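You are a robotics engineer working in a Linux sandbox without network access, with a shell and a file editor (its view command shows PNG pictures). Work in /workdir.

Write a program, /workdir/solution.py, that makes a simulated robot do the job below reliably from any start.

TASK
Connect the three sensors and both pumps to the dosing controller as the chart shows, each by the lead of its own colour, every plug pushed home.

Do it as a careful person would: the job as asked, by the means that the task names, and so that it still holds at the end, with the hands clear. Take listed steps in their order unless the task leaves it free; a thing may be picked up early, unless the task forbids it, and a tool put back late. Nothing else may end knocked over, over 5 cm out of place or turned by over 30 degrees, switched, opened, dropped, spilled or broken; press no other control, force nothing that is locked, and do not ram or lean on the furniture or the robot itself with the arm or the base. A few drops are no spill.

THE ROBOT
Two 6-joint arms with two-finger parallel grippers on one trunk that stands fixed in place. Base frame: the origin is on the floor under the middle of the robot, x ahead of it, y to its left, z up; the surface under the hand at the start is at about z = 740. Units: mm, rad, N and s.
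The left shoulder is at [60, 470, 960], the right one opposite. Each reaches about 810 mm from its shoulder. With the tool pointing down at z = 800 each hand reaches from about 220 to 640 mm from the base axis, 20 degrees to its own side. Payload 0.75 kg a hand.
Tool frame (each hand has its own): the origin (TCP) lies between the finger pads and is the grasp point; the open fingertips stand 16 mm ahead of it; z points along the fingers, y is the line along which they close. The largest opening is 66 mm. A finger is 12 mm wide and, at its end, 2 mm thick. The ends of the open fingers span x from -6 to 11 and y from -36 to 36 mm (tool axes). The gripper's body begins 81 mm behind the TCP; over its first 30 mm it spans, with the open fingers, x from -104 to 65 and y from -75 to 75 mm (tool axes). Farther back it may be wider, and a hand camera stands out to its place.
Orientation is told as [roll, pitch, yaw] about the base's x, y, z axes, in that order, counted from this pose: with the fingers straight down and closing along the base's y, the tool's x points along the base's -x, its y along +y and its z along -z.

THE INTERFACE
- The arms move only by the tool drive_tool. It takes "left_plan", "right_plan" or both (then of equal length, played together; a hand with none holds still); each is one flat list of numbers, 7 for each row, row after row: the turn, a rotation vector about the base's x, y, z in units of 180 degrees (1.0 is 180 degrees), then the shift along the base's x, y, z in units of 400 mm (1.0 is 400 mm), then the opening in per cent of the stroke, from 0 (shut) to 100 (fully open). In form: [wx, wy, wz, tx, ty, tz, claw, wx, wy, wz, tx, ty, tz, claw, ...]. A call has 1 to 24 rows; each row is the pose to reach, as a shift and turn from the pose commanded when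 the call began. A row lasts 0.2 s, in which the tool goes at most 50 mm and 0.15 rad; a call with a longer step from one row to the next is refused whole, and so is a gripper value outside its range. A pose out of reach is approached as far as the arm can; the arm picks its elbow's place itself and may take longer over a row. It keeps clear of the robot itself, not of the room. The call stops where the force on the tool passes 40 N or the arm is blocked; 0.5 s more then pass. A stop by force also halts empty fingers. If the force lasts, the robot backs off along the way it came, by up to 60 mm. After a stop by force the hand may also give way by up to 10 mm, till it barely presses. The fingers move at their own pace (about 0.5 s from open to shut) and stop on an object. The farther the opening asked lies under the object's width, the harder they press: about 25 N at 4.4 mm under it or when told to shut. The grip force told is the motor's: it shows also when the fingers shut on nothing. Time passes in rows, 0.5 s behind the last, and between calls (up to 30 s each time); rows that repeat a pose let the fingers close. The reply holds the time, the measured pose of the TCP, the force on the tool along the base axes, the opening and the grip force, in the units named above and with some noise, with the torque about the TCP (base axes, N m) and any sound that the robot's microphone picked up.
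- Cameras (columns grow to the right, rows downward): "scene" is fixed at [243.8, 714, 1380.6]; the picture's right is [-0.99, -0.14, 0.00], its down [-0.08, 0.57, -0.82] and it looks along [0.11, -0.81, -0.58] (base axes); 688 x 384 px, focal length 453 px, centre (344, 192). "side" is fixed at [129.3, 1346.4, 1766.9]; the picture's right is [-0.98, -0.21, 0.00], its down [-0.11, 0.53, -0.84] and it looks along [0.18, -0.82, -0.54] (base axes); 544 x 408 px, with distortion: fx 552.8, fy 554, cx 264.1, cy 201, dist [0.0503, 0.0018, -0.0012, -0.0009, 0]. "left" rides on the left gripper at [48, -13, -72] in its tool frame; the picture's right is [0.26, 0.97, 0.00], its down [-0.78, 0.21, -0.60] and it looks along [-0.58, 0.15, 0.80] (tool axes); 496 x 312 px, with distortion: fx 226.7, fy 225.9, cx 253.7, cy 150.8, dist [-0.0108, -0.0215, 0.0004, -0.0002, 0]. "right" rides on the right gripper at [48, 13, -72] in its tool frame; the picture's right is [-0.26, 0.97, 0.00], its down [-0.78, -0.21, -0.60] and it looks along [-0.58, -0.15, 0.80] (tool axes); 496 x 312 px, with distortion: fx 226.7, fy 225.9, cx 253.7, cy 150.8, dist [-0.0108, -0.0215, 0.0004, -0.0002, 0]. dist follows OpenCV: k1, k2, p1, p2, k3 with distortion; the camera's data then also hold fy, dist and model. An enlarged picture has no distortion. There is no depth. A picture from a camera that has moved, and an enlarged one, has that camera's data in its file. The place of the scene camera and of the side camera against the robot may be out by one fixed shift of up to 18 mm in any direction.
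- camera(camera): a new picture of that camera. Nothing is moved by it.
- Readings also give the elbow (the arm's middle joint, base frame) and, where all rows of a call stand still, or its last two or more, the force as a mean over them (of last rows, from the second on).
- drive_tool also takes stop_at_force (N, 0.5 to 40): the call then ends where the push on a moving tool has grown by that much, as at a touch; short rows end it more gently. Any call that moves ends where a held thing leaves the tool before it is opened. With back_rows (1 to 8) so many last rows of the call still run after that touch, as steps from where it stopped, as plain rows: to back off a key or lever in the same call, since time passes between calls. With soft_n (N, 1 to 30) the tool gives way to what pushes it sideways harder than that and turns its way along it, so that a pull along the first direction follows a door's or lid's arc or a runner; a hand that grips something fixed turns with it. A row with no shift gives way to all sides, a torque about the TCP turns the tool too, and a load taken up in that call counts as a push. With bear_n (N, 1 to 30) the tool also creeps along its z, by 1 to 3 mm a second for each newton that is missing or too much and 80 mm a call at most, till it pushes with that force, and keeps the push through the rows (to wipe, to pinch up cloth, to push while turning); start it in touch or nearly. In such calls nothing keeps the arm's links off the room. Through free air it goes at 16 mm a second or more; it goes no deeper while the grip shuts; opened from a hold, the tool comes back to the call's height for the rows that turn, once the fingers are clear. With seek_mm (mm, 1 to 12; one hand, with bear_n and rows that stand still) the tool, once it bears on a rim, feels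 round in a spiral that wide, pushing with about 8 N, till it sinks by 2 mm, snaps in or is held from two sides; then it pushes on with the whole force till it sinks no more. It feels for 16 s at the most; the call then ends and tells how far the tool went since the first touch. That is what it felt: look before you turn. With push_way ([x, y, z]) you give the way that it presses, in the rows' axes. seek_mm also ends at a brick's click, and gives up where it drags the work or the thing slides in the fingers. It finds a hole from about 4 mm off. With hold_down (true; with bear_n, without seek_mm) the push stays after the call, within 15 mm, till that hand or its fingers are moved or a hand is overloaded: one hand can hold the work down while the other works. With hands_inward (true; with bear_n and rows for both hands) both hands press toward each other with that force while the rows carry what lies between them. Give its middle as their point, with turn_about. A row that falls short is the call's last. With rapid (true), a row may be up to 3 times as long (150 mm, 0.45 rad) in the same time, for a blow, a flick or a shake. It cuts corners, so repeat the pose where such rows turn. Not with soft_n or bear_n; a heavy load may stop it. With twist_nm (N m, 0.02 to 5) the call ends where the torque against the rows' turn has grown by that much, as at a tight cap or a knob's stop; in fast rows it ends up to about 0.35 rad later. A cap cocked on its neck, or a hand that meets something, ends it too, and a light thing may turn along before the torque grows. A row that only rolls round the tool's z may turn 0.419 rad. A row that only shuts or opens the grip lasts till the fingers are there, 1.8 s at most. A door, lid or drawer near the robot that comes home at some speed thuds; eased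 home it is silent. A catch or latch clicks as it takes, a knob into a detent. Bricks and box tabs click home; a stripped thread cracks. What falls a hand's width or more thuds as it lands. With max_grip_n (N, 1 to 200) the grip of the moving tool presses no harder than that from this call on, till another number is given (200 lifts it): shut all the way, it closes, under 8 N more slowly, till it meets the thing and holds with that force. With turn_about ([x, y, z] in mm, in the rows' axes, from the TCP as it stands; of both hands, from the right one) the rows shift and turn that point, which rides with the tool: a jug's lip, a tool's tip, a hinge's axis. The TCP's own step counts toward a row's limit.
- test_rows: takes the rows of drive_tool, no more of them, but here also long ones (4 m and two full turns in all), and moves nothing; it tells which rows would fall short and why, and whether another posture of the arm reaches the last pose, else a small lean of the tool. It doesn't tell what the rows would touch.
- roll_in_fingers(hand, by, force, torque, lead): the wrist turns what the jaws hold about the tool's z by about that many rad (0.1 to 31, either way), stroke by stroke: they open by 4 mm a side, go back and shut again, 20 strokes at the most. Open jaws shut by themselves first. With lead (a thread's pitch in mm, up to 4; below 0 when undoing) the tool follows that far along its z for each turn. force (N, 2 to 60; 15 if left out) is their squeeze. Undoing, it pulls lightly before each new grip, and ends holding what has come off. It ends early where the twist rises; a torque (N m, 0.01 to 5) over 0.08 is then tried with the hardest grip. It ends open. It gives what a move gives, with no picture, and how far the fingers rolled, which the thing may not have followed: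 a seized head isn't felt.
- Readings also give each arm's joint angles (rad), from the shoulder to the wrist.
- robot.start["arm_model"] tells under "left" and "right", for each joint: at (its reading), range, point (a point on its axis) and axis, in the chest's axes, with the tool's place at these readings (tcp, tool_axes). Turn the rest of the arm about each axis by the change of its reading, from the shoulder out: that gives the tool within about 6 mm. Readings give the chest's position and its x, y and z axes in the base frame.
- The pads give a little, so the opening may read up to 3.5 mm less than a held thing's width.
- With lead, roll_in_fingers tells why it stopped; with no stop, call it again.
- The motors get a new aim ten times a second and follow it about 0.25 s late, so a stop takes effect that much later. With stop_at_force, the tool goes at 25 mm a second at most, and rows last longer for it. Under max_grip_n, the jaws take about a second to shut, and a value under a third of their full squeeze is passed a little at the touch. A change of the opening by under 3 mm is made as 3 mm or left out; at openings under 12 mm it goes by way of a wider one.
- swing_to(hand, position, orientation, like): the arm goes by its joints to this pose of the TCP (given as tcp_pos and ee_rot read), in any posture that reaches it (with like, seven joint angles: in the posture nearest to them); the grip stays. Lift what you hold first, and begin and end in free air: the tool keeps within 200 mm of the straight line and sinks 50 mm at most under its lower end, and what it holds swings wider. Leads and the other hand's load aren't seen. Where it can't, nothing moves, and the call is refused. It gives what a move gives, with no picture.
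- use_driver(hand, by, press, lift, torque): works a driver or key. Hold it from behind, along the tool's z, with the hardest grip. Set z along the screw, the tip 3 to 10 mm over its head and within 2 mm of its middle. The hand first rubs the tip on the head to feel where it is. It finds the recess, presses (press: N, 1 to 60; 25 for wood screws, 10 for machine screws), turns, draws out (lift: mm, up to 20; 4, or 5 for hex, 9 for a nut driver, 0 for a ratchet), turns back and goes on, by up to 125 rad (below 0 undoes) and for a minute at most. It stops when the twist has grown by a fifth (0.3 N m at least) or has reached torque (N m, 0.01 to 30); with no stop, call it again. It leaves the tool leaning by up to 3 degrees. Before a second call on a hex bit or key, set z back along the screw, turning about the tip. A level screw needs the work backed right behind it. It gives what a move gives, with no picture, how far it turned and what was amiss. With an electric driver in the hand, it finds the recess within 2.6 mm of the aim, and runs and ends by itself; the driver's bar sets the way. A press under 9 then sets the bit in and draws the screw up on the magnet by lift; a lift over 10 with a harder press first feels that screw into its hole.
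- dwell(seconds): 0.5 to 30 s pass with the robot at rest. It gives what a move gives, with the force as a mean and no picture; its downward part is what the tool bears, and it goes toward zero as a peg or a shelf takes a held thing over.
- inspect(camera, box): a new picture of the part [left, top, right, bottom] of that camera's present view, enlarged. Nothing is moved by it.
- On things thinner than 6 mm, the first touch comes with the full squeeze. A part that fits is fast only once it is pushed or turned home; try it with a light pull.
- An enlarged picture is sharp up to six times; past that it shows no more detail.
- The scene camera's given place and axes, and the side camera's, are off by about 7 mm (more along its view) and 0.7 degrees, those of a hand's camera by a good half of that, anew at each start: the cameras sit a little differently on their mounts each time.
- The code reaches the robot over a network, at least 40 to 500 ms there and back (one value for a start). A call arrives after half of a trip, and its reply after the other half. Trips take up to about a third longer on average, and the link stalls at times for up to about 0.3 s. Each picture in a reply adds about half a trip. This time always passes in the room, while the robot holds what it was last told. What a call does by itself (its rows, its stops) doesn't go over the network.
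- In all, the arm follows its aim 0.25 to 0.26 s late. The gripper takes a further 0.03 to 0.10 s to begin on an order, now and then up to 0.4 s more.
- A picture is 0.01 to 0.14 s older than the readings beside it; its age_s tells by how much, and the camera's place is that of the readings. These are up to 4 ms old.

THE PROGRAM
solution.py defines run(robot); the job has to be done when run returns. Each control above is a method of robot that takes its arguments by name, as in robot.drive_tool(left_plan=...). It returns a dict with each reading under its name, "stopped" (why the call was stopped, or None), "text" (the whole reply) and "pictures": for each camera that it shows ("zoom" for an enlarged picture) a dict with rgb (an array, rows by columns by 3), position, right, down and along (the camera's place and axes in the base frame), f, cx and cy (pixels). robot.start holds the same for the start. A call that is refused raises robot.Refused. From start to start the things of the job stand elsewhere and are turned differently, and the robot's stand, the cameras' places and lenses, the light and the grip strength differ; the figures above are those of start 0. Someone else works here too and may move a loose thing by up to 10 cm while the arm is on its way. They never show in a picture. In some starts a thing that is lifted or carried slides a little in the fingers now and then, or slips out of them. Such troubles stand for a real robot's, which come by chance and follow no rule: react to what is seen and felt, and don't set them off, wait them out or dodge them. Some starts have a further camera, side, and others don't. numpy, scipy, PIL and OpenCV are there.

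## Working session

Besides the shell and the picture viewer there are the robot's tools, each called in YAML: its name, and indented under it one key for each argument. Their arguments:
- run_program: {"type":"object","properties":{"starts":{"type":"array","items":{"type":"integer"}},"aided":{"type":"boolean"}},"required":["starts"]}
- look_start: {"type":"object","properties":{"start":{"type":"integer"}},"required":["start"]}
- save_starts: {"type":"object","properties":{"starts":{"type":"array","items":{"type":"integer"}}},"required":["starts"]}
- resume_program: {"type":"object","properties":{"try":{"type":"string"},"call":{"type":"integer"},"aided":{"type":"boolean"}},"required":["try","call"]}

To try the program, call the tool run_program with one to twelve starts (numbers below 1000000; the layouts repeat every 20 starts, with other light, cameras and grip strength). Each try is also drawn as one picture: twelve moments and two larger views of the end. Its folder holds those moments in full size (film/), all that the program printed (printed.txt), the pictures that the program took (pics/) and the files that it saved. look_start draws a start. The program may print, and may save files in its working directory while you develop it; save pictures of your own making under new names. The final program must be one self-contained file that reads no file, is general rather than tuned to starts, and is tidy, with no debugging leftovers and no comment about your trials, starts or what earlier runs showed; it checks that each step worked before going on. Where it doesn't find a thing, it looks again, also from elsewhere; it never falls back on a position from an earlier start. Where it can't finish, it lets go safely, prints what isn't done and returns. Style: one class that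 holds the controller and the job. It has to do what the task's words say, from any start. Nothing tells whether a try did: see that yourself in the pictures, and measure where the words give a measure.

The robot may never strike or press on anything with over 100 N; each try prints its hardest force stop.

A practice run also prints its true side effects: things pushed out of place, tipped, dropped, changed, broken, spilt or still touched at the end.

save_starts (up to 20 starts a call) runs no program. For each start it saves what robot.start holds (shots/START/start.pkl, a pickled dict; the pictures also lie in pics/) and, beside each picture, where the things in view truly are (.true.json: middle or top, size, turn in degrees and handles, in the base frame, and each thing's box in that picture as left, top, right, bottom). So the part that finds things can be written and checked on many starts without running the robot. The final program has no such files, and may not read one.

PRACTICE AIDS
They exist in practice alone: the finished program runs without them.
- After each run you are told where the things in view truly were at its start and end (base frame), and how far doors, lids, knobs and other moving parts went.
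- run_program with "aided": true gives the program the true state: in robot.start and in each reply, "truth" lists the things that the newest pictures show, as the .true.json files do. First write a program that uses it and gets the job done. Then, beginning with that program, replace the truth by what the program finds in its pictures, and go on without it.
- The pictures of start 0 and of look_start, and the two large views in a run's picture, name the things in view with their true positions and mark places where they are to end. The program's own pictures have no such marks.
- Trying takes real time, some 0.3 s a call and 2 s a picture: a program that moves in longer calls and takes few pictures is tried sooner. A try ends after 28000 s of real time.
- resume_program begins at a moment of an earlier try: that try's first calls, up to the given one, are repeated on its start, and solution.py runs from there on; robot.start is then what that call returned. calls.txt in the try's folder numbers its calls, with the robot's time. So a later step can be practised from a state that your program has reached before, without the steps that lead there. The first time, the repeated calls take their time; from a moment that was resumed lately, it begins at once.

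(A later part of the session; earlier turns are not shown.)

```bash
cd /workdir; sed -n 1,400p src/c_job.py
```

```text
    def travel(self, arm, tool, stride=35.0):
        """Goes to a pose, with the other arm out of the way."""
        for other in self.arms.values():
            if other is not arm:
                self.park(other)
        arm.working = True
        self.go_round(arm, tool, stride)

    def go_round(self, arm, tool, stride):
        """Goes to a pose, by way of higher poses if the straight way is too near to things."""
        start, points = self.true_tool(arm), self.outline(arm, arm.opening)
        enough = min(15, self.clearance(start, points) - 2, self.clearance(tool, points) - 2)
        routes = []
        for lift in (0, 30, 60, 100, 140):
            via = [self.stepped_back(arm, end, min(start[2, 3], tool[2, 3]) + lift) for end in (start, tool)] if lift else []
            postures = [arm.joints] + [backward(arm, waypoint) for waypoint in via + [tool]]
            if any(joints is None for joints in postures):
                continue
            gap = min(self.clearance(row, points) for first, last in zip(postures, postures[1:])
                      for row in self.path_between(arm, first, last, 20))
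            routes.append((gap, -lift, via))
            if gap >= enough:
                break
        if not routes or max(routes)[0] < enough - 8:
            raise RuntimeError("there is no clear way to a pose")
        self.move(arm, tool, stride, max(routes)[2], may_spin=True)

    def stepped_back(self, arm, tool, height):
        """The pose raised to at least this height, drawn toward the open table and kept in reach."""
        lift = max(0, height - tool[2, 3])
        inward = np.clip(((STAND_FRONT + self.row()[0, 3]) / 2 - tool[0, 3]) / 300, -0.3, 0.3)
        tool = pose(lift * (Z + inward * X)) @ tool
        wrist = carried(tool, -Z * WRIST) - arm.points[1]
        return pose(-wrist * max(0, 1 - (FULL_STRETCH - 12) / np.linalg.norm(wrist))) @ tool

    def park(self, arm):
        if arm.working:
            self.go_round(arm, hand((250, 380 * arm.side, 1000), yaw=-25 * arm.side), 35.0)
            arm.working = False

    # ------------------------------------------------------------ judging poses

    def outline(self, arm, opening):
        """The hand's points, with those of the plug that it holds."""
        if arm.held is None:
            return hand_points(opening)
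        plug = carried(arm.held, np.outer((-24, 0, 14, 28), X))
        return np.vstack([hand_points(2 * HALF_WIDTH), np.c_[plug, (4, 8, 8, 3)]])

    def clearance(self, tool, points):
        """How far the hand keeps from the devices, the chart, the table, the stand and the plugged plugs."""
        if not self.row_found:
            return np.inf
        x, y, z = carried(inverse(self.row()) @ tool, points[:, :3]).T
        gaps = [np.max([-x, z - DEVICE_TOP, np.abs(y) - ROW_HALF_LENGTH], axis=0),
                np.maximum(CHART_BEHIND - x, z - CHART_TOP),
                z + SOCKET_HEIGHT + 12 * (points[:, 2] > -20),
                stand_gap(carried(tool, points[:, :3])) - 4]
        gaps += [np.linalg.norm([np.minimum(x + 45, 0), y - SOCKETS[key], z], axis=0) - 9 for key in self.plugged]
        return np.min(gaps - points[:, 3])

    def strain(self, arm, tool, points):
        """How awkward a pose is for the arm and how tight for the hand; infinite if it is not to be had."""
        stretch = np.linalg.norm(carried(tool, -Z * WRIST) - arm.points[1])
        joints = backward(arm, tool) if stretch < FULL_STRETCH - 12 else None
        if joints is None or joints[4] < 0.2 or np.any(np.abs(joints - arm.middle) > arm.travel - JOINT_MARGIN):
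            return np.inf
        gap = self.clearance(tool, points)
        if tool[0, 3] < STAND_FRONT + 150:
            as_sent = raised(forward(arm, joints - self.unknowns[arm.slots][:6]), -7)
            gap = min(gap, stand_gap(carried(as_sent, points[:, :3])).min() - KEEP_OFF)
        if gap < 1:
            return np.inf
        excess = (stretch - 520) / 35, (0.5 - joints[4]) / 0.2, (abs(joints[5]) - 2.5) / 0.25, (10 - gap) / 6
        return np.sum(np.maximum(0, excess) ** 2)

    def aimed(self, arm, point, distance, lean, tilt, yaw):
        """The pose from which the camera sees a point clear of the fingers."""
        tool = hand(lean=lean, tilt=tilt, yaw=yaw)
        sight = arm.mount[:3, 3] + distance * np.array([-0.33, 0.08 * arm.side, 0.94])
        return pose(point - carried(tool, sight)) @ tool

    def seated(self, socket, colour, roll, depth):
        """The pose of a plug whose tip is this deep in a socket."""
        return socket @ pose(X * (depth - HALF_LENGTH - PIN[colour]), roll=roll * DEG)

    def best_roll(self, arm, key, held):
        """The easiest roll about the socket's axis for putting a held plug in: (cost, roll)."""
        socket, points, choices = self.socket(key), hand_points(30), []
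        for roll in range(-40, 41, 10):
            home, before = (self.seated(socket, key[0], roll, depth) @ inverse(held) for depth in (PIN[key[0]], -30))
            cost = self.strain(arm, home, points) + self.strain(arm, raised(before, 20), points) / 4
            choices.append((cost + (roll / 25) ** 2, roll))
        return min(choices)

    def go_to_see(self, point, distance, stances):
        """Goes to the easiest stance (cost, arm, tilt, yaw) that has a point in view; gives its arm."""
        choices = []
        for cost, arm, tilt, yaw in stances:
            tool = self.aimed(arm, point, distance, 0, tilt, yaw)
            choices.append((cost + self.strain(arm, tool, hand_points(arm.opening)) + (not arm.working), arm, tool))
        cost, arm, tool = cheapest(choices)
        if cost == np.inf:
            return None
        self.travel(arm, tool)
        return arm

    # ------------------------------------------------------------ finding the devices

    def calibrate(self, arm):
        """Finds the camera's place on the hand, the row of sockets, and the errors of the arm."""
        views = []
        for x, y, z in ((300, 200, 920), (280, 100, 940), (260, 300, 900), (320, 160, 980), (240, 180, 900)):
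            self.travel(arm, hand((x, y * arm.side, z)))
            views.append(self.look_at(arm, (8, 0, 15), 2.0))
            if len(views) > 1 and self.calibrate_mount(arm, views):
                break
        for x, y, yaw in ((540, 60, -10), (480, -40, -30), (580, 200, 0), (460, 140, -20), (620, 20, -20)):
            if self.row_found:
                break
            self.travel(arm, self.aimed(arm, (x, y * arm.side, TABLE + SOCKET_HEIGHT), 320, 0, 30, yaw * arm.side))
            self.sight_rings(self.look_at(arm, (20, 0, 15), 1.2), rough=True)
        if not self.row_found:
            raise RuntimeError("the sockets were not found")
        sightings = 0
        for y, distance, lean, tilt, yaw in ((70, 230, 0, 32, -25), (240, 200, 15, 30, 15), (120, 190, -20, 22, -5),
                                             (40, 200, 10, 35, -45), (250, 250, 0, 25, -15), (180, 260, 0, 35, 0)):
            tool = self.aimed(arm, carried(self.row(), Y * y * arm.side), distance, lean * arm.side, tilt,
                              yaw * arm.side + heading(self.row()) / DEG)
            if sightings < 4 and self.strain(arm, tool, hand_points(STROKE)) < np.inf:
                self.travel(arm, tool)
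                sightings += bool(self.sight_rings(self.look_at(arm, (20, 0, 15), 1.2), rough=True))

    # ------------------------------------------------------------ finding the plugs

    def open_sockets(self, colour):
        return [key for key in SOCKETS if key[0] == colour and key not in self.plugged]

    @staticmethod
    def in_clear_view(view, points):
        """Whether points lie well within the picture, and clear of the fingers."""
        x, _, z = ((points - view.camera[:3, 3]) @ view.tool[:3, :3]).T
        return in_picture(view, project(view, points), 12) & (-x < 0.5 * z)

    def note_plugs(self, view):
        """Brings the list of loose plugs up to date with a view of the table."""
        cords, eye = cords_in(view), view.camera[:3, 3]
        for colour in HUE:
            seated = [carried(self.socket(key), -X * 16) for key in self.plugged if key[0] == colour]

            def wanted(place):
                x, y, _ = carried(inverse(self.row()), place)
                sight = (place - eye) / np.linalg.norm(place - eye)
                return ((x < -4 or abs(y) > ROW_HALF_LENGTH) and np.linalg.norm(place - eye) < 480
                        and all(np.linalg.norm(np.cross(sight, plug - eye)) > 18 for plug in seated))

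            count = len(self.open_sockets(colour))
            found = lying_plugs(view, colour, wanted) if count else []
            for plug in found:
                plug.fresh = bool(self.in_clear_view(view, plug.pose[:3, 3]))
                note_room(view, cords, plug)
            kept = [plug for plug in self.loose if plug.colour == colour
                    and not self.in_clear_view(view, plug.pose[:3, 3])]
            for plug in found:
                twins = [old for old in kept if np.linalg.norm(old.pose[:3, 3] - plug.pose[:3, 3]) < 15]
                if plug.fresh or not any(old.fresh for old in twins):
                    kept = [old for old in kept if not any(old is twin for twin in twins)] + [plug]
            kept.sort(key=lambda plug: -plug.quality - 0.15 * plug.fresh)
            self.loose = [plug for plug in self.loose if plug.colour != colour] + kept[:count]
        view.cords = cords
        self.table_views = [view] + self.table_views[:7]

    def overlook(self, place, yaw, distance, arms):
        """Looks down on a place on the table from the easiest pose that is turned about this way."""
        arm = self.go_to_see(place, distance, [((turn / 90) ** 2 + (tilt + 10) / 30, arm, tilt, yaw / DEG + turn)
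                                               for arm in arms for turn in range(-180, 180, 20)
                                               for tilt in (-10, 5, 20)])
        if arm:
            self.note_plugs(self.look(arm))

    def search(self, colours, thorough):
        """Looks over the table until the plugs of these colours, or at least one of them, are known."""
        missing = sum(len(self.open_sockets(colour)) for colour in colours)
        side = 1 if sum(SOCKETS[colour, "device"] for colour in colours) > 0 else -1
        x, y, _ = self.row()[:3, 3]
        places = [(x - 170, y + along * side, -90 * side) for along in (50, 170, -60, 290)]
        if thorough:
            places += [(x - back, y + along * side, 0) for back in (70, 200, 320) for along in (100, 330, -130)]
            places += [(x - 170, y + along * side, -90 * side) for along in (420, -200, -340)]
        for x, y, yaw in places:
            if sum(plug.colour in colours for plug in self.loose) >= (1 if thorough else missing):
                return
            self.overlook(np.array([max(x, STAND_FRONT + 50), y, TABLE]), (yaw + 55 * side * self.vain_searches) * DEG,
                          290 - 20 * self.vain_searches, self.arms.values())
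        self.vain_searches += thorough and not self.loose

    # ------------------------------------------------------------ choosing what to do next

    def socket_for(self, plug):
        """A free socket for a plug; of two plugs, each gets the one that leaves the lead uncrossed."""
        keys = sorted(self.open_sockets(plug.colour), key=SOCKETS.get)
        others = [other for other in self.loose if other.colour == plug.colour and other is not plug]
        if len(keys) == 1 or not others:
            return max(keys, key=lambda key: key[1] == "device")
        left = plug.pose[:3, 1] + others[0].pose[:3, 1]
        return keys[int(left @ (plug.pose[:3, 3] - others[0].pose[:3, 3]) > 0)]

    def plan_for(self, plug):
        """The best hand and grip for a plug; a grip that can't put it in may still serve to move it."""
        key, flat = self.socket_for(plug), pose(plug.pose[:3, 3], yaw=heading(plug.pose))
        roll, pitch, _ = rotation_vector(flat[:3, :3].T @ plug.pose[:3, :3]) / DEG
        points = hand_points(plug.opening)
        best = Record(cost=np.inf, plug=plug, key=key, arm=None)
        for arm, tilt in itertools.product(self.arms.values(), (22, 17, 27, 12, 32, 2, -12)):
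            cost, lean = min((self.strain(arm, flat @ grip_on_plug(lean, tilt, plug.shift), points)
                              + ((lean - roll / 2) / 12) ** 2, lean) for lean in (0, 8, -8, 16, -16, 24, -24, 32, -32))
            cost += min(((tilt + pitch - 22) / 12) ** 2, 3) + 0.5 * (not arm.working)
            cost += 2 * sum(self.failed_grips.count((key, arm.name, tilt + near)) for near in (-5, 0, 5))
            if cost < best.cost:
                held = inverse(grip_on_plug(0, tilt + pitch - 3, plug.shift + 3))
                cost += min(10, self.best_roll(arm, key, held)[0])
            if cost < best.cost:
                best = Record(cost=cost, plug=plug, key=key, arm=arm, lean=lean, tilt=tilt)
        return best

    def choose(self):
        """The next plug: one that lies clear, near the devices, and hasn't given trouble."""
        def cost(plan):
            plug = plan.plug
            distance = -carried(inverse(self.row()), plug.pose[:3, 3])[0]
            return (0.15 * min(plan.cost, 50) + 3 * plug.crowding + 5 * plug.covered + 4 * (1 - plug.quality)
                    + distance / 30 + self.setbacks[plug.colour] ** 2 - 0.5 * plug.fresh
                    + 2 * bool(plan.arm and not plan.arm.working))

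        self.loose = [plug for plug in self.loose if self.open_sockets(plug.colour)]
        for _ in range(12):
            if not self.loose:
                self.search([colour for colour in HUE if self.open_sockets(colour)], thorough=True)
            if not self.loose:
                break
            plan = min(map(self.plan_for, self.loose), key=cost)
            plug = plan.plug
            if plug.fresh:
                return plan
            self.forget(plug)
            self.overlook(plug.pose[:3, 3], heading(plug.pose), 220, [plan.arm] if plan.arm else self.arms.values())
        raise RuntimeError("no loose plug was seen clearly")

    def forget(self, plug):
        self.loose = [other for other in self.loose if other is not plug]

    # ------------------------------------------------------------ picking a plug up

    @staticmethod
    def above(plan, height):
        """The pose of the planned grip, drawn back along the fingers' lean to this height."""
        flat = pose(plan.plug.pose[:3, 3], yaw=heading(plan.plug.pose))
        flat[2, 3] = max(flat[2, 3] - 0.5, TABLE + 5.5)
        lift = pose(rotation(X * plan.lean * DEG) @ Z * height)
        return flat @ lift @ grip_on_plug(plan.lean, plan.tilt, plan.plug.shift)

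    def close_look(self, plan):
        """Goes to just above a plug and looks at it again; tells whether it still points the same way."""
        arm, plug = plan.arm, plan.plug
        arm.opening = 32
        self.travel(arm, self.above(plan, 48))
        view = self.look_at(arm, carried(inverse(self.true_tool(arm)), plug.pose[:3, 3]), 1.8)
        found = lying_plugs(view, plug.colour, lambda place: np.linalg.norm(place - plug.pose[:3, 3]) < 25)
        seen = min((seen for seen in found if seen.pose[:3, 0] @ plug.pose[:3, 0] > 0.9), default=None,
                   key=lambda seen: np.linalg.norm(seen.pose[:3, 3] - plug.pose[:3, 3]))
        if seen is None or seen.quality < 0.6:
            standing = standing_plug(view, plug)
            seen = standing if standing.quality > 0.75 else seen
        if seen is None:
            plug.fresh = False
            raise RuntimeError("the plug is no longer where it was")
        same_way = seen.pose[:3, 0] @ plug.pose[:3, 0] > 0.9
        plug.pose, plug.eye = seen.pose, seen.eye
        note_room(view, cords_in(view), plug)
        return same_way

    def pick(self, plan, picky):
        """Grips a plug and lifts it; if picky, it lets go again, and gives False, where it catches another lead."""
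        arm, plug = plan.arm, plan.plug
        arm.opening = plug.opening
        self.lower(arm, lambda height: self.above(plan, height))
        width = self.set_opening(arm, 0)
        if not NARROWEST_GRIP < width < WIDEST_GRIP:
            raise RuntimeError(f"the fingers hold {width} mm, not a plug")
        held = squeezed(inverse(self.true_tool(arm)) @ plug.pose, width)
        if picky and other_lead_caught(self.look_at(arm, held[:3, 3], 3.0), plug.colour, held, width):
            self.release(arm)
            return False
        arm.held = held
        self.forget(plug)
        clear = self.above(plan, 25)
        self.move(arm, self.stepped_back(arm, clear, clear[2, 3] + 45), 12, via=[clear])
        self.measure_held(arm, plug.colour, self.look_at(arm, arm.held[:3, 3], 3.0))
        self.snags[plug.colour] = 0
        return True

    def lower(self, arm, above):
        """Brings the open fingers down round a thing; `above` gives the pose at each height over it."""
        self.move(arm, above(30))
        self.servo(arm, above(16), 2.5, tries=3)
        self.unsettle()
        self.move(arm, above(7), 6)
        blocked = self.miss(arm, above(7))[2] < -5 and self.force(arm)[2] > 20
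        for _ in range(0 if blocked else 2):
            self.move(arm, above(0), 6)
            load = self.force(arm)[2]
            if load > 20 or np.linalg.norm(self.miss(arm, above(0))) < (3.6 if load > 11 else 2.0):
                break
        short = np.linalg.norm(self.miss(arm, above(0)))
        if self.force(arm)[2] > 15:
            self.ease_off(arm)
        if short > 7:
            raise RuntimeError("something is in the way of the fingers")

    def unsettle(self):
        """Marks all loose plugs as possibly moved."""
        for plug in self.loose:
            plug.fresh = False

    def measure_held(self, arm, colour, view):
        """Finds how the plug sits between the fingers, where it may have slid and turned."""
        if self.width(arm) < NARROWEST_GRIP:
            raise RuntimeError("the plug has slipped out")
        guess = view.tool @ squeezed(arm.held, self.width(arm))
        plug, quality = fit_plug(view, colour, guess, (3, 1.2, 3, 0.03 + askew(self.width(arm)) / 3, 0.12, 0.03))
        to_beat = quality + 0.08
        for x, z, pitch in grid((0, -6, 6), (0, -4), (0, -0.25, 0.25, -0.5, 0.5)):
            if quality > 0.68:
                break
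            other, agreement = fit_plug(view, colour, guess @ pose((x, 0, z), pitch=pitch), (3, 1.2, 3, 0.15, 0.12, 0.03))
            if agreement > max(quality, to_beat):
                plug, quality = other, agreement
        if quality < 0.45:
            raise RuntimeError("the plug can't be made out between the fingers")
        arm.held = inverse(view.tool) @ plug

    def tug(self, plug):
        """Draws a plug that is covered or hard to get at into the open by its cord."""
        self.snags[plug.colour] = 0
        self.tugs[plug.colour, len(self.open_sockets(plug.colour))] += 1
        self.overlook(carried(plug.pose, -X * 100), heading(plug.pose), 270, self.arms.values())
        view, points, choices = self.table_views[0], hand_points(18), []
        for length, place in cord_behind(view, plug):
            beside = carried(place, grid((-8, 0, 8), (-12, -9, -6, 6, 9, 12), (0,)))
            trouble = (20 * sampled(view.cords, project(view, beside)[None]).mean() + length / 40
                       + 2 * sum(np.linalg.norm(place[:3, 3] - tried) < 25 for tried in self.tugged_at))
            for arm, turn, lean in itertools.product(self.arms.values(), (0, np.pi), (0, 8, -8)):
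                tool = raised(place, 2) @ pose(yaw=turn) @ grip_on_plug(lean, 0, 0)
                cost = self.strain(arm, tool, points) + trouble + abs(lean) / 8 + (not arm.working)
                choices.append((cost, arm, tool, place, length))
        cost, arm, tool, place, length = cheapest(choices or [[np.inf] * 5])
        if cost == np.inf:
            raise RuntimeError("the cord can't be gripped")
        self.tugged_at.append(place[:3, 3])
        goal = self.tug_goal(arm, plug, tool, length)
        arm.opening = 18
        self.travel(arm, raised(tool, 55))
        tool = pose(cord_shift(view, self.look_at(arm, (0, 0, 50), 1.6), plug.colour, place) * [1, 1, 0.7]) @ tool
        self.lower(arm, lambda height: raised(tool, height))
        if not self.pinch_cord(arm):
            self.set_opening(arm, 18)
            tool = raised(tool, 22)
            self.servo(arm, tool, 2.5)
            if not self.pinch_cord(arm):
                raise RuntimeError("the fingers missed the cord")
        self.move(arm, raised(goal, 8), 15, via=[raised(tool, 15), raised(goal, 15)])
        self.release(arm)

    def pinch_cord(self, arm):
        """Holds a cord so lightly that it slips if it gets taut; tells whether there is one."""
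        self.set_opening(arm, CORD_WIDTH - 1.8)
        return self.reply[arm.name + "_grasp_force"] > 2

    def tug_goal(self, arm, plug, tool, length):
        """Where to take a cord that is gripped this far from its plug, without straining its other end."""
        def openness(place):
            return min(place[0] - STAND_FRONT, -carried(inverse(self.row()), place)[0], 100)

        start, points, choices = plug.pose[:3, 3], hand_points(30), [(np.inf, None)]
        anchors = [carried(self.socket(key), -X * 40) for key in self.plugged if key[0] == plug.colour]
        for shift in grid(range(-210, 211, 30), range(-210, 211, 30), (0,)):
            goal = pose(shift) @ tool
            way = (goal[:3, 3] - start) * [1, 1, 0]
            distance = np.linalg.norm(way)
            drawn = distance - length
            if drawn < 90 and all(np.linalg.norm(goal[:3, 3] - anchor) < CORD_LENGTH - length for anchor in anchors):
                end = pose(start + way / max(distance, 1) * max(drawn, 25), yaw=np.arctan2(-way[1], -way[0]))
                gain = openness(end[:3, 3]) + min(drawn, 70) / 2 - 60 * self.clutter(end)
                choices.append((self.strain(arm, raised(goal, 8), points) * 3 + np.linalg.norm(shift) / 7 - gain, goal))
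        cost, goal = cheapest(choices)
        if cost == np.inf:
            raise RuntimeError("there is no room to draw the cord")
        return goal
```

```bash
cd /workdir; sed -n 400,760p src/c_job.py
```

```text
    # ------------------------------------------------------------ putting a plug in

    def sight_socket(self, arm, key):
        """Looks at the held plug and its socket together; gives the socket's pose as the arm knows it."""
        view = self.look_at(arm, carried(arm.held, X * 4), 2.7)
        self.sight_rings(view, learn=False)
        self.measure_held(arm, key[0], view)
        return self.true_tool(arm, view.joints) @ inverse(view.tool) @ self.socket(key)

    def tip_of(self, arm, target):
        """Where the tip of the held plug is in the frame of the socket that it is to go into."""
        return carried(inverse(target.socket) @ self.true_tool(arm) @ arm.held, X * (HALF_LENGTH + PIN[target.colour]))

    def holding(self, arm, target, tip):
        """The tool's pose that puts the tip of the held plug at this place in the socket's frame."""
        return self.seated(target.socket @ pose(tip), target.colour, target.roll, 0) @ inverse(arm.held)

    def press(self, arm, target, tip, force, guided):
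        """Goes toward a place and presses along the pin; tells whether the plug clicked.

        Each joint is led ahead by what it will yield to the force and, when the hole guides
        the pin, by the friction that it meets on the straight way in.
        """
        tool = self.holding(arm, target, tip)
        start = self.joints_for(arm, pose(-3 * target.socket[:3, 0]) @ tool) if guided else arm.joints
        command, _ = self.command_for(arm, self.joints_for(arm, tool), start)
        point = arm.held @ pose(X * (HALF_LENGTH + PIN[target.colour]))
        levers = jacobian(lambda joints: forward(arm, joints) @ point, arm.joints)[:3]
        command += levers.T @ target.socket[:3, 0] * force / self.STIFFNESS
        path = self.path_between(arm, arm.command, command, 2.5)[-12:]
        self.drive(arm, path + path[-1:])
        if self.width(arm) < NARROWEST_GRIP:
            raise RuntimeError("the plug has slipped out")
        return "snap" in self.reply["text"] or "click" in self.reply["text"]

    def push_home(self, arm, target, aim):
        """Feels the pin into its hole and pushes it on, ever harder; tells whether it clicked home."""
        home, stalls, tip = PIN[target.colour], 0, self.tip_of(arm, target)
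        for _ in range(18):
            depth, off = tip[0], tip[1:] - aim
            if depth < 1.2:
                push = (3.5 + 2 * stalls, *(aim - 0.5 * off * bool(stalls))), 0, False
            elif depth < 3.5 and stalls % 2 and np.linalg.norm(off) > 0.7:
                push = (depth + 2, *(aim - 0.5 * off)), 3, False
            elif depth < home - 5.5:
                push = (depth + 3, *(aim + 0.4 * off)), 6 + 4 * stalls, True
            else:
                push = (depth + 1.5, *(aim + 0.8 * off)), 13 + 4 * stalls, True
            clicked = self.press(arm, target, *push)
            tip = self.tip_of(arm, target)
            if clicked:
                self.seat(arm, target)
                return True
            stalls = 0 if tip[0] - depth > 2.5 else stalls + (tip[0] - depth < 1)
            patience = 2 if self.reply["stopped"] or tip[0] > home + 0.5 else np.interp(tip[0], (1.2, 3.5), (2, 5))
            if stalls > patience or np.linalg.norm(tip[1:] - aim) > 4:
                break
        return False

    def seat(self, arm, target):
        """Pushes a plug that is past its catch on, until it bears firmly on the socket."""
        for force in (12, 15, 18, 21):
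            depth, *off = self.tip_of(arm, target)
            self.press(arm, target, (depth + 1, *np.multiply(0.8, off)), force, True)
            firm = force >= 18 or -self.force(arm) @ target.socket[:3, 0] > 22
            if self.reply["stopped"] or (firm and self.tip_of(arm, target)[0] - depth < 0.6):
                break

    def line_up(self, arm, key, target, aim):
        """Brings the pin to just before its hole, looking again while the plug shifts in the fingers."""
        for _ in range(4):
            for depth in (-17, -8):
                self.move(arm, self.holding(arm, target, (depth, *aim)))
            held = arm.held
            target.socket = self.sight_socket(arm, key)
            if np.linalg.norm(change_between(held, arm.held) * [1, 1, 1, 30, 30, 30]) < 3.5:
                break
            cost, target.roll = self.best_roll(arm, key, arm.held)
            if cost == np.inf:
                raise RuntimeError("the plug has turned too far in the fingers")
        self.move(arm, self.holding(arm, target, (-2.5, *aim)))

    def shed_cord(self, arm, target):
        """Draws the plug back and points its pin down, so that a cord that lies across the pin slides off."""
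        points, choices = self.outline(arm, 0), []
        for back, height, pitch in grid((80, 120, 160, 200), (50, 80), (60, 45, 30)):
            tool = target.socket @ pose((-back, 0, height), pitch=pitch * DEG) @ inverse(arm.held)
            choices.append((self.strain(arm, tool, points) + (back - height) / 60 - pitch / 8, tool))
        cost, tool = cheapest(choices)
        self.move(arm, self.holding(arm, target, (-45, 0, 20)), 15)
        if cost < np.inf:
            self.travel(arm, tool, 20)

    def insert(self, arm, key, roll):
        """Brings the held plug to a socket and pushes it home."""
        target = Record(socket=self.socket(key), colour=key[0], roll=roll)
        for aims in ([(0, 0.3)], [(0, 0.3), (0.8, 1.0)], [(0, 0.3), (-0.8, -0.6)]):
            self.travel(arm, self.holding(arm, target, (-42, 0, 30)), 20)
            self.sight_rings(self.look_at(arm, (0, 0, 15), 1.4))
            target.socket = self.socket(key)
            self.move(arm, self.holding(arm, target, (-26, 0, 3)), 15)
            for aim in np.array(aims):
                self.line_up(arm, key, target, aim)
                home = self.push_home(arm, target, aim)
                self.ease_off(arm)
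                if home:
                    self.plugged[key] = target.roll
                    return
                self.draw_out(arm, target)
            self.shed_cord(arm, target)
        raise RuntimeError("the plug does not go in")

    def draw_out(self, arm, target):
        self.move(arm, self.holding(arm, target, (-10, *self.tip_of(arm, target)[1:])), 4)

    def ease_off(self, arm):
        """Takes the push off the arm, where it stands."""
        self.drive(arm, self.path_between(arm, arm.command, arm.joints + arm.lag[:, 0], 8.0)[-20:])

    def release(self, arm):
        """Opens the fingers and draws them straight back."""
        self.set_opening(arm, 30)
        arm.held = None
        clear = self.true_tool(arm) @ pose(-Z * 30)
        self.move(arm, self.stepped_back(arm, clear, clear[2, 3] + 25), 15, via=[clear])

    def connect(self, plan):
        """Takes a plug to its socket, unless it has to be freed or gripped anew first."""
        self.snags[plan.plug.colour] += 1
        if not self.close_look(plan):
            plan = self.plan_for(plan.plug)
            if plan.arm is None or not self.close_look(plan):
                raise RuntimeError("the plug does not lie as it seemed to")
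        arm, key, plug = plan.arm, plan.key, plan.plug
        picky = self.tugs[plug.colour, len(self.open_sockets(plug.colour))] < 2
        if (picky and plug.covered) or not self.pick(plan, picky):
            self.tug(plug)
            return
        cost, roll = self.best_roll(arm, key, arm.held)
        if cost > 10:
            self.lay_down(arm, key)
            return
        self.insert(arm, key, roll)
        self.release(arm)
        gap = self.gap_seen(arm, key)
        if gap is not None and gap > GAP_WANTED:
            self.check(key)

    # ------------------------------------------------------------ making sure that a plug is home

    def gap_seen(self, arm, key):
        """How far a plug stands out of its socket: infinite if the socket is empty, None if unclear."""
        view = self.look_at(arm, carried(inverse(self.true_tool(arm)) @ self.socket(key), -X * 8), 2.2)
        ring = self.sight_rings(view).get(key, 0)
        socket, fits = self.socket(key), []
        front = grid((HALF_LENGTH,), (-HALF_WIDTH, HALF_WIDTH), (-HALF_WIDTH, HALF_WIDTH))
        for yaw in (0, 0.17, -0.17):
            home = self.seated(socket @ pose(X * 5, yaw=yaw), key[0], self.plugged.get(key, 0), PIN[key[0]] - 5)
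            for back, roll in itertools.product((0, 5, 10), (0, 0.5, -0.5)):
                guess = home @ pose(-X * back, roll=roll)
                plug, quality = fit_plug(view, key[0], guess, (3, 0.5, 0.5, 0.2, 0.02, 0.02))
                gap = -carried(inverse(socket) @ plug, front)[:, 0].min()
                fits.append((quality - back / 100 - abs(yaw) / 2, gap))
            if max(fits)[0] > 0.6:
                break
        quality, gap = max(fits)
        if ring and quality > 0.42:
            return gap
        return np.inf if ring > 40 else None

    def gap_of(self, key):
        """Looks at a plug, from other sides if need be; one that stays unclear counts as a little out."""
        for turn in (0, 40, -40):
            arm = self.go_to_see(self.socket(key)[:3, 3], 165,
                                 [(abs(aside) / 20 + abs(tilt - 22) / 10, arm, tilt, turn + aside)
                                  for arm in self.arms.values() for tilt in (22, 32, 12) for aside in (0, 20, -20)])
            gap = self.gap_seen(arm, key) if arm else None
            if gap is not None:
                return gap
        return 2 * GAP_ALLOWED

    def put_right(self, key, gap, anew):
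        """Takes hold of a plug in its socket and pushes it on, or draws it out and puts it in anew."""
        grips = [(arm, inverse(grip_on_plug(0, tilt, 0))) for arm in self.arms.values() for tilt in (22, 12, 32)]
        cost, roll, arm, held = cheapest([(*self.best_roll(arm, key, held), arm, held) for arm, held in grips])
        if cost == np.inf:
            raise RuntimeError("the plug can't be reached")
        depth = PIN[key[0]] - gap

        def above(height):
            return self.seated(self.socket(key), key[0], roll, depth) @ inverse(held) @ pose(-Z * height)

        arm.opening = 28
        self.travel(arm, above(48))
        self.sight_rings(self.look_at(arm, (0, 0, 50), 1.6))
        self.lower(arm, above)
        if self.set_opening(arm, 0) < NARROWEST_GRIP:
            del self.plugged[key]
            raise RuntimeError("the plug is not in its socket")
        arm.held, self.plugged[key] = held, roll
        target = Record(socket=self.socket(key), colour=key[0], roll=roll)
        target.socket = target.socket @ pose(self.tip_of(arm, target) - X * depth)
        if anew:
            self.draw_out(arm, target)
            del self.plugged[key]
            self.shed_cord(arm, target)
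            self.insert(arm, key, roll)
        elif gap < 3:
            self.seat(arm, target)
        else:
            self.push_home(arm, target, np.zeros(2))
        self.ease_off(arm)
        self.release(arm)

    def check(self, key):
        """Makes sure that a plug is home, by a push or by plugging it anew; tells whether it was so."""
        for anew in (False, True):
            gap = self.gap_of(key)
            if gap == np.inf:
                self.plugged.pop(key, None)
                break
            self.plugged.setdefault(key, 0)
            if gap <= (GAP_ALLOWED if key in self.pushed_again else GAP_WANTED):
                return not anew
            self.pushed_again.add(key)
            self.put_right(key, gap, anew)
        return False

    # ------------------------------------------------------------ putting a plug aside

    def clutter(self, place):
        """The share of the table round a plug's pose that leads covered when it was last seen."""
        points = carried(place, grid(range(-24, 29, 4), range(-24, 25, 4), (-4,)))
        shares = np.full(len(points), 0.1)
        for view in self.table_views[::-1]:
            seen = self.in_clear_view(view, points)
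            shares[seen] = sampled(view.cords, project(view, points)[None])[0][seen]
        return shares.mean()

    def lay_down(self, arm, key):
        """Lays the held plug on a free place from which it can be taken to its socket."""
        grip = grip_on_plug(0, 22, 0)
        taker = min(self.arms.values(), key=lambda other: self.best_roll(other, key, inverse(grip))[0])
        points, choices = hand_points(30), []
        for back, along, yaw in grid((100, 130, 160, 200, 240), range(-150, 151, 30), range(-90, 91, 30)):
            place = self.socket(key) @ pose((-back, along, 7 - SOCKET_HEIGHT), yaw=yaw * DEG)
            cost = self.strain(arm, place @ inverse(arm.held), points) + self.strain(taker, place @ grip, points)
            if cost < np.inf:
                choices.append((cost + 30 * self.clutter(place) + (back + abs(along) + abs(yaw)) / 150, place))
        if not choices:
            raise RuntimeError("there is no place to lay the plug down")
        place = cheapest(choices)[1]
        tool = place @ inverse(arm.held)
        self.travel(arm, raised(tool, 55), 20)
        self.move(arm, raised(tool, 12), 15)
        self.move(arm, raised(tool, 1), 6)
        self.release(arm)
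        self.expect_plug(key[0], place)

    def expect_plug(self, colour, place):
        self.loose.append(Record(colour=colour, pose=place, quality=0.8, fresh=False, covered=False,
                                 crowding=0, shift=0, opening=28))

    def put_back(self, arm, key):
        """Draws the held plug away from the sockets and lays it down."""
        tool = self.true_tool(arm)
        back = 20 * self.row()[:3, 0] * (carried(inverse(self.row()), tool[:3, 3])[0] > -70)
        self.move(arm, self.stepped_back(arm, pose(-back) @ tool, 815), 10, via=[pose(-back) @ tool])
        self.lay_down(arm, key)

    def note_lost(self, key, place):
        """A plug that left the fingers is sought below this place; near its socket, that is checked first."""
        self.expect_plug(key[0], pose((*place[:2, 3], TABLE + 7), yaw=heading(place)))
        if np.linalg.norm(place[:3, 3] - self.socket(key)[:3, 3]) < 45:
            self.plugged[key] = 0

    def let_go(self, key):
        """After a step that failed: puts down whatever a hand holds, and lifts the hand clear."""
        self.unsettle()
        for arm in self.arms.values():
            if arm.held is not None and key not in self.plugged:
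                if self.width(arm) > NARROWEST_GRIP and self.attempt(self.put_back, arm, key):
                    continue
                if arm.held is not None:
                    self.note_lost(key, self.true_tool(arm) @ arm.held)
            if arm.opening < CORD_WIDTH or self.true_tool(arm)[2, 3] < TABLE + 65:
                self.attempt(self.release, arm)

    # ------------------------------------------------------------ the job

    def attempt(self, step, *arguments):
        """Runs a step; gives False, and prints why, if it goes wrong."""
        try:
            return step(*arguments) is not False
        except (RuntimeError, ValueError, self.robot.Refused) as trouble:
            print(f"{step.__name__.replace('_', ' ')}: {trouble}")
            return False

    def prepare(self, first):
        """Calibrates each arm, and has it look for the leads of the devices on its side."""
        for side in (first, -first):
            self.calibrate(next(arm for arm in self.arms.values() if arm.side == side))
            self.search([colour for colour in HUE if SOCKETS[colour, "device"] * side > 0], thorough=False)

    def next_plug(self):
        """Connects one more plug, or at least brings one to a better place."""
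        plan = self.choose()
        if plan.arm is None or self.snags[plan.plug.colour] > 1:
            self.setbacks[plan.plug.colour] += 0.5
            worked = self.attempt(self.tug, plan.plug)
        else:
            worked = self.attempt(self.connect, plan)
            self.failed_grips += [(plan.key, plan.arm.name, plan.tilt)] * (not worked)
        if not worked:
            self.setbacks[plan.plug.colour] += 1
            self.let_go(plan.key)
            if plan.key in self.plugged:
                self.was_home(plan.key)

    def was_home(self, key):
        home = self.attempt(self.check, key)
        if not home:
            self.let_go(key)
        return home

    def check_all(self):
        """Looks at every socket; gives those whose plugs were not home."""
        side = 1 if self.arms["left"].working else -1
        return [key for key in sorted(SOCKETS, key=lambda key: -side * SOCKETS[key]) if not self.was_home(key)]

    def work(self):
        """Connects the plugs and looks them over, until all are home; gives those that are not."""
        steps, doubtful = 0, []
        for turn in range(5):
            while len(self.plugged) < len(SOCKETS) and steps < 45 and self.vain_searches <= turn and self.jolts < 15:
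                steps += 1
                self.attempt(self.next_plug)
            doubtful = self.check_all()
            if not doubtful or self.jolts >= 15:
                break
        return doubtful

    def run(self):
        ready = any(self.attempt(self.prepare, first) for first in (1, -1, 1, -1))
        left = self.work() if ready else list(SOCKETS)
        for arm in self.arms.values():
            self.attempt(self.park, arm)
        for colour, end in left:
            print(f"not done: the {colour} lead is not home in the {DEVICE[colour] if end == 'device' else end}")
        if not left:
            print("all ten plugs are home")


def run(robot):
    Wiring(robot).run()
```

```bash
cd /workdir; cat dev/s.sh; dev/s.sh 037 | cut -c1-220; cat dev/debug.py | head -110
```

```text
#!/bin/bash
python3 /workdir/dev/sum.py $1 | sed 's/the force on the tool passed its limi[^]]*//g' | cut -c1-330 | grep -vE '^c[0-9]+ \w+ \w \([^)]*\) l\S+ t\S+ \$\S+( w1[0-9.]+)? P[0-9]+\+ (gap|...)=-?0\.[0-9]$' | grep -v '^$' | grep -vE '^CHECK c[0-9]+ t\S+( ...=-?0\.[0-9]){10}$'
===== 037_start100
END plugged 10 setbacks {} calls 379 t 476.0 wall 1010 cpu 23
===== 037_start101
c122 rec l (422,109 h73 c0.0) l-8 t27 $4.8 P7+ gap=1.2 gap=0.9 [AGAIN c153 rec 0.9] [!40N] gap=0.3
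c236 puc r (374,-2 h95 c0.0) l0 t22 $10.0 [LAY c246 puc]
c317 puc l (345,58 h73 c0.0) l-8 t22 $3.4 [!40N] P7+ gap=0.1
CHECK c376 t477.3 bld=0.0 yed=-0.0 grd=0.1 blc=-0.2 yec=0.1 grc=0.1 puc=0.2 rec=0.7 pud=None pud=-0.2 red=-0.6
END plugged 10 setbacks {} calls 400 t 506.0 wall 1065 cpu 25
===== 037_start102
c33 red r (477,-48 h115 c0.0) l-32 t22 $9.8 w15.7 P7+ gap=None
c289 pud r (333,-57 h122 c0.0) l0 t22 $0.8 P7+ gap=None
CHECK c349 t453.8 red=None red=0.1 pud=-0.2 rec=-0.5 puc=-0.5 grc=0.2 yec=-0.6 blc=-0.4 grd=-0.2 yed=-0.0 bld=0.0
END plugged 10 setbacks {} calls 373 t 482.7 wall 956 cpu 24
===== 037_start103
c129 grc l (451,20 h-82 c0.0) l0 t27 $3.8 [!40N] P11+ gap=0.2
END plugged 10 setbacks {} calls 384 t 478.9 wall 1035 cpu 24
===== 037_start104
c191 grc l (388,34 h-115 c0.0) l8 t22 $1.8 [!40N] w18.3 P12+ gap=-0.3
c328 blc N (190,6 h-110 c0.0C) None [TUG c328 bl(190,6,746 h-110 q0.82 c0.0C*)] [tug left [258.2 101.8 755. ] to [378.2  71.8 755. ] length 120]
END plugged 10 setbacks {'blue': 0.5} calls 396 t 633.0 wall 1152 cpu 26
===== 037_start105
CHECK c350 t516.6 bld=-0.0 yed=0.1 grd=0.3 blc=-0.4 yec=-0.3 grc=-0.5 puc=-0.8 rec=None rec=-0.2 pud=-0.2 red=-0.5
END plugged 10 setbacks {} calls 374 t 551.7 wall 996 cpu 24
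===== 037_start106
END plugged 10 setbacks {} calls 381 t 644.0 wall 1240 cpu 25
===== 037_start107
c322 bld l (309,130 h-87 c1.0C) l0 t22 $2.3 [TUG c324 bl(310,130,746 h-88 q0.62 c0.4C*)] [tug left [296.2 200.1 755. ] to [296.2 290.1 755. ] length 72] [XX c337 t499.8 tug: the fingers missed the cord]
c341 bld l (310,129 h-88 c0.9C) l0 t32 $1.1 [TUG c343 bl(310,129,746 h-88 q0.60 c0.2C*)] [tug left [272.8 214.8 755. ] to [272.8 304.8 755. ] length 104]
c361 bld l (311,208 h-92 c0.0) l0 t32 $1.6 P10+ gap=0.9 gap=0.1
END plugged 10 setbacks {'blue': 1} calls 415 t 617.4 wall 1113 cpu 28
===== 037_start108
c96 grd l (478,57 h-99 c0.0) l24 t22 $5.2 w14.9 [!40N] P7- [SHED c123] [!40N] P8- [!40N] P7- [SHED c155] [!40N] P9- [!40N] P7- [SHED c188] [XX c190 t293.8 insert: the plug does not go in] [LAY c191 grd]
CHECK c459 t703.1 bld=0.0 yed=-0.2 grd=-0.0 blc=-0.3 yec=-0.4 grc=-0.3 puc=-1.0 rec=-0.8 pud=-0.2 red=-0.2
END plugged 10 setbacks {'green': 1} calls 481 t 736.9 wall 1485 cpu 30
===== 037_start109
END plugged 10 setbacks {} calls 364 t 533.2 wall 993 cpu 24
===== 037_start110
CHECK c354 t480.5 bld=0.0 yed=-0.1 grd=-0.0 blc=0.1 yec=-0.3 grc=-0.4 puc=None puc=-0.3 rec=-0.2 pud=-0.5 red=-0.1
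END plugged 10 setbacks {} calls 378 t 511.1 wall 1019 cpu 25
===== 037_start111
c164 yec l (339,-81 h-101 c0.0) l8 t27 $2.8 [!40N] P8- [!40N] [XX c191 t253.9 move: stopped in row 5 (left hand): ] [LAY c192 yec]
c199 grc l (367,-7 h-85 c0.0) l0 t27 $4.0 [!40N] P10+ gap=0.4
CHECK c399 t520.3 bld=-0.1 yed=-0.2 grd=0.0 blc=-0.3 yec=-0.1 grc=0.7 [AGAIN c412 grc 0.7] w18.0 grc=0.1 puc=-0.3 rec=-0.4 pud=0.0 red=-0.3
END plugged 10 setbacks {'yellow': 1} calls 456 t 581.4 wall 1252 cpu 32


# ================================================================ development hooks
import pickle, time, copy, traceback, os
np.set_printoptions(suppress=True, precision=1, linewidth=200)
LOG = []; DRIVES = []; STATES = {}; _T0 = time.time(); _OUT = open("dbg.txt", "w")
def dbg(*a):
    print(*a, file=_OUT, flush=True)
def _wrap(name, after=None, before=None):
    if not hasattr(Wiring, name): return
    old = getattr(Wiring, name)
    def new(self, *a, **k):
        if before: before(self, *a, **k)
        try: r = old(self, *a, **k)
        except RuntimeError as e:
            if not hasattr(e, "told"): e.told = 1; dbg(f"XX c{self.robot._n} t{self.reply['t']} {name}: {e}")
            raise
        if after: after(self, r, *a, **k)
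        return r
    new.__name__ = name; setattr(Wiring, name, new)
def _look(self, view, arm, box=None):
    view.n = len(LOG); view.t = self.reply.get("t"); view.call = self.robot._n; view.truth = self.reply.get("truth")
    view.unknowns = self.unknowns.copy(); view.held = arm.held; view.kind = traceback.extract_stack()[-3].name
    if view.kind == "look_at": view.kind = traceback.extract_stack()[-4].name
    LOG.append(view)
_wrap("look", _look)
def _key(k): return k[0][:2] + k[1][0]
def _rings(self, seen, view, **k):
    d = change_between(self.true_tool(view.arm, view.joints), view.tool); view.seen = seen; view.unknowns = self.unknowns.copy()
    dbg(f"  rings v{view.n}", {_key(k): v for k, v in seen.items()}, "local", d[:3], d[3:] / DEG, "row", self.unknowns[36:39], round(self.unknowns[39] / DEG, 2))
_wrap("sight_rings", _rings)
def _move(self, r, arm, tool, *a, **k):
    d = change_between(tool, self.true_tool(arm))
    dbg(f"    move {arm.name} c{self.robot._n} t{self.reply['t']} to", tool[:3, 3], "err", d[:3], d[3:] / DEG, "F", self.reply[arm.name + "_ft_force"], "via" * bool(k.get("via") or len(a) > 1 and a[1]))
_wrap("move", _move)
def _drive(self, r, arm, path, **k):
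    DRIVES.append(dict(call=self.robot._n, arm=arm.name, joints=arm.joints.copy(), command=arm.command.copy(), lag=arm.lag.copy(), options=k, reply={a: b for a, b in self.reply.items() if a != 'pictures'}))
    extra = [l for l in self.reply["text"].split("\n") if not l.startswith(("t:", "left", "right", "chest", "stops so far", "hardest"))]
    if extra: dbg(f"  !! c{self.robot._n} t{self.reply['t']}", extra)
_wrap("drive", _drive)
def _plug(p): return f"{p.colour[:2]}({p.pose[0,3]:.0f},{p.pose[1,3]:.0f},{p.pose[2,3]:.0f} h{heading(p.pose)/DEG:.0f} q{p.quality:.2f} c{p.crowding:.1f}{'C' * bool(getattr(p, 'covered', 0))}{'*' * p.fresh})"
_wrap("note_plugs", lambda s, r, v: dbg(f"  table v{v.n}", *map(_plug, s.loose)))
_wrap("calibrate_mount", lambda s, r, arm, v: dbg("mount", arm.name, r, s.unknowns[arm.slots][12:15]))
_wrap("calibrate", lambda s, r, arm: dbg("calibrated", arm.name, s.unknowns[arm.slots][:12] / DEG, s.unknowns[arm.slots][12:15]))
_wrap("choose", lambda s, p: dbg(f"PLAN c{s.robot._n} t{s.reply['t']}", _key(p.key), p.arm and p.arm.name, _plug(p.plug), p.arm and f"lean {p.lean} tilt {p.tilt} cost {p.cost:.1f}"), lambda s: snap(s))
_wrap("close_look", lambda s, r, p: (setattr(LOG[-1], "plug", p.plug.pose), dbg(f"  close v{LOG[-1].n}", _plug(p.plug), p.plug.shift, p.plug.opening)))
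_wrap("set_opening", lambda s, w, arm, o, *a: dbg(f"  jaws {o} -> {w}", s.reply[arm.name + "_grasp_force"]))
_caught = other_lead_caught
def other_lead_caught(view, *a):
    r = _caught(view, *a)
    if r: dbg(f" CAUGHT v{view.n}")
    return r
_cord_shift = cord_shift
def cord_shift(far, near, *a):
    r = _cord_shift(far, near, *a); dbg(f"  cord shift v{near.n}", r); return r
_FIT = []; _fit_plug = fit_plug
def fit_plug(*a, **k):
    r = _fit_plug(*a, **k); _FIT.append(r); return r
def _held(s, r, arm, colour, v):
    d = inverse(v.held) @ arm.held; v.plug = v.tool @ arm.held; v.colour = colour
    dbg(f"  held v{v.n} q{max(f[1] for f in _FIT):.2f} n{len(_FIT)} change", d[:3, 3], rotation_vector(d[:3, :3]) / DEG)
_wrap("measure_held", _held, lambda *a: _FIT.clear())
_wrap("push_home", lambda s, r, *a: dbg("  PUSH", r), lambda s, arm, target, aim: dbg("  push from", s.tip_of(arm, target), "aim", aim))
_wrap("press", lambda s, r, arm, target, tip, force, guided: dbg(f"   press c{s.robot._n} f{force:.0f}{'g' * guided} want", np.array(tip), "tip", s.tip_of(arm, target), "F", s.reply[arm.name + "_ft_force"]))
_wrap("insert", None, lambda s, arm, key, roll: (snap(s), dbg(f" INSERT c{s.robot._n}", _key(key), "roll", roll)))
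def _home(s, r, arm, key):
    v = LOG[-1]; p, q = max(_FIT, key=lambda f: f[1]); v.plug = p; d = inverse(s.seated(s.socket(key), key[0], s.plugged.get(key, 0), PIN[key[0]])) @ p
    dbg(f" HOME v{v.n}", _key(key), r if r is None else round(r, 1), f"q{q:.2f} ring {getattr(v, 'seen', {}).get(key)}", d[:3, 3], rotation_vector(d[:3, :3]) / DEG)
_wrap("gap_seen", _home, lambda *a: _FIT.clear())
for _n in ("pick", "connect", "go_round", "let_go", "prepare", "check", "next_plug", "release", "put_back"): _wrap(_n)
_wrap("shed_cord", None, lambda s, *a: dbg(f" SHED c{s.robot._n}"))
_wrap("lay_down", None, lambda s, arm, key: dbg(f" LAY c{s.robot._n}", _key(key)))
_wrap("put_right", None, lambda s, key, gap, anew: dbg(f" AGAIN c{s.robot._n}", _key(key), round(gap, 1), "ANEW" * anew))
_wrap("tug", None, lambda s, p: dbg(f" TUG c{s.robot._n}", _plug(p)))
_wrap("tug_goal", lambda s, g, arm, p, tool, length: dbg("  tug", arm.name, tool[:3, 3], "to", g[:3, 3], "length", length))
_wrap("check_all", None, lambda s: (snap(s), dbg(f"CHECK c{s.robot._n} t{s.reply['t']}")))
def snap(j):
    d = {k: v for k, v in vars(j).items() if k not in ("robot", "prepare")}
    d["reply"] = {k: v for k, v in j.reply.items() if k != "pictures"}
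    d["table_views"] = [Record(**{**vars(v), "image": np.zeros(v.image.shape[:2] + (0,)), "cords": v.cords.astype(np.uint8)}) for v in j.table_views]
    import zlib; STATES[j.robot._n] = zlib.compress(pickle.dumps(d))
def restore(robot, run, call):
    import glob, zlib
    states, start = pickle.load(open(glob.glob(f"/workdir/runs/{run}*/states.pkl")[0], "rb"))
    class Proxy:
        def __getattr__(self, k): return getattr(robot, k)
    p = Proxy(); p.start = start
    j = Wiring(p); vars(j).update(pickle.loads(zlib.decompress(states[call])))
    assert abs(j.reply["t"] - robot.start["t"]) < 0.7, (j.reply["t"], robot.start["t"], "resume from the snapshot's number less one")
    if not isinstance(j.failed_grips, list): j.failed_grips = []
    for q in j.loose:
        if not hasattr(q, "eye"): q.fresh = False
    for v in j.table_views: v.cords = v.cords.astype(np.float32)
    return j
def save(job):
    out = []
    for v in LOG:
        d = dict(vars(v)); d["rgb"] = np.clip(v.image * v.arm.white + 0.5, 0, 255).astype(np.uint8); d["white"] = v.arm.white; d["arm"] = v.arm.name; del d["image"]; d.pop("cords", 0); out.append(d)
    pickle.dump(dict(views=out, start={k: v for k, v in job.robot.start.items()}, unknowns=job.unknowns, drives=DRIVES), open("log.pkl", "wb"))
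    pickle.dump((STATES, job.robot.start), open("states.pkl", "wb"))
    dbg("END plugged", len(job.plugged), "setbacks", dict(+job.setbacks), "calls", job.robot._n, "t", job.reply["t"], "wall", round(time.time() - _T0), "cpu", round(time.process_time()))
RESUME = None
def run(robot):
    resumed = RESUME and robot.start["t"] > 1
    job = restore(robot, *RESUME) if resumed else Wiring(robot)
    if resumed: job.prepare = lambda *a: None
    try: job.run()
    except Exception: dbg(traceback.format_exc()); raise
    finally: vars(job).pop("prepare", 0); save(job)
```

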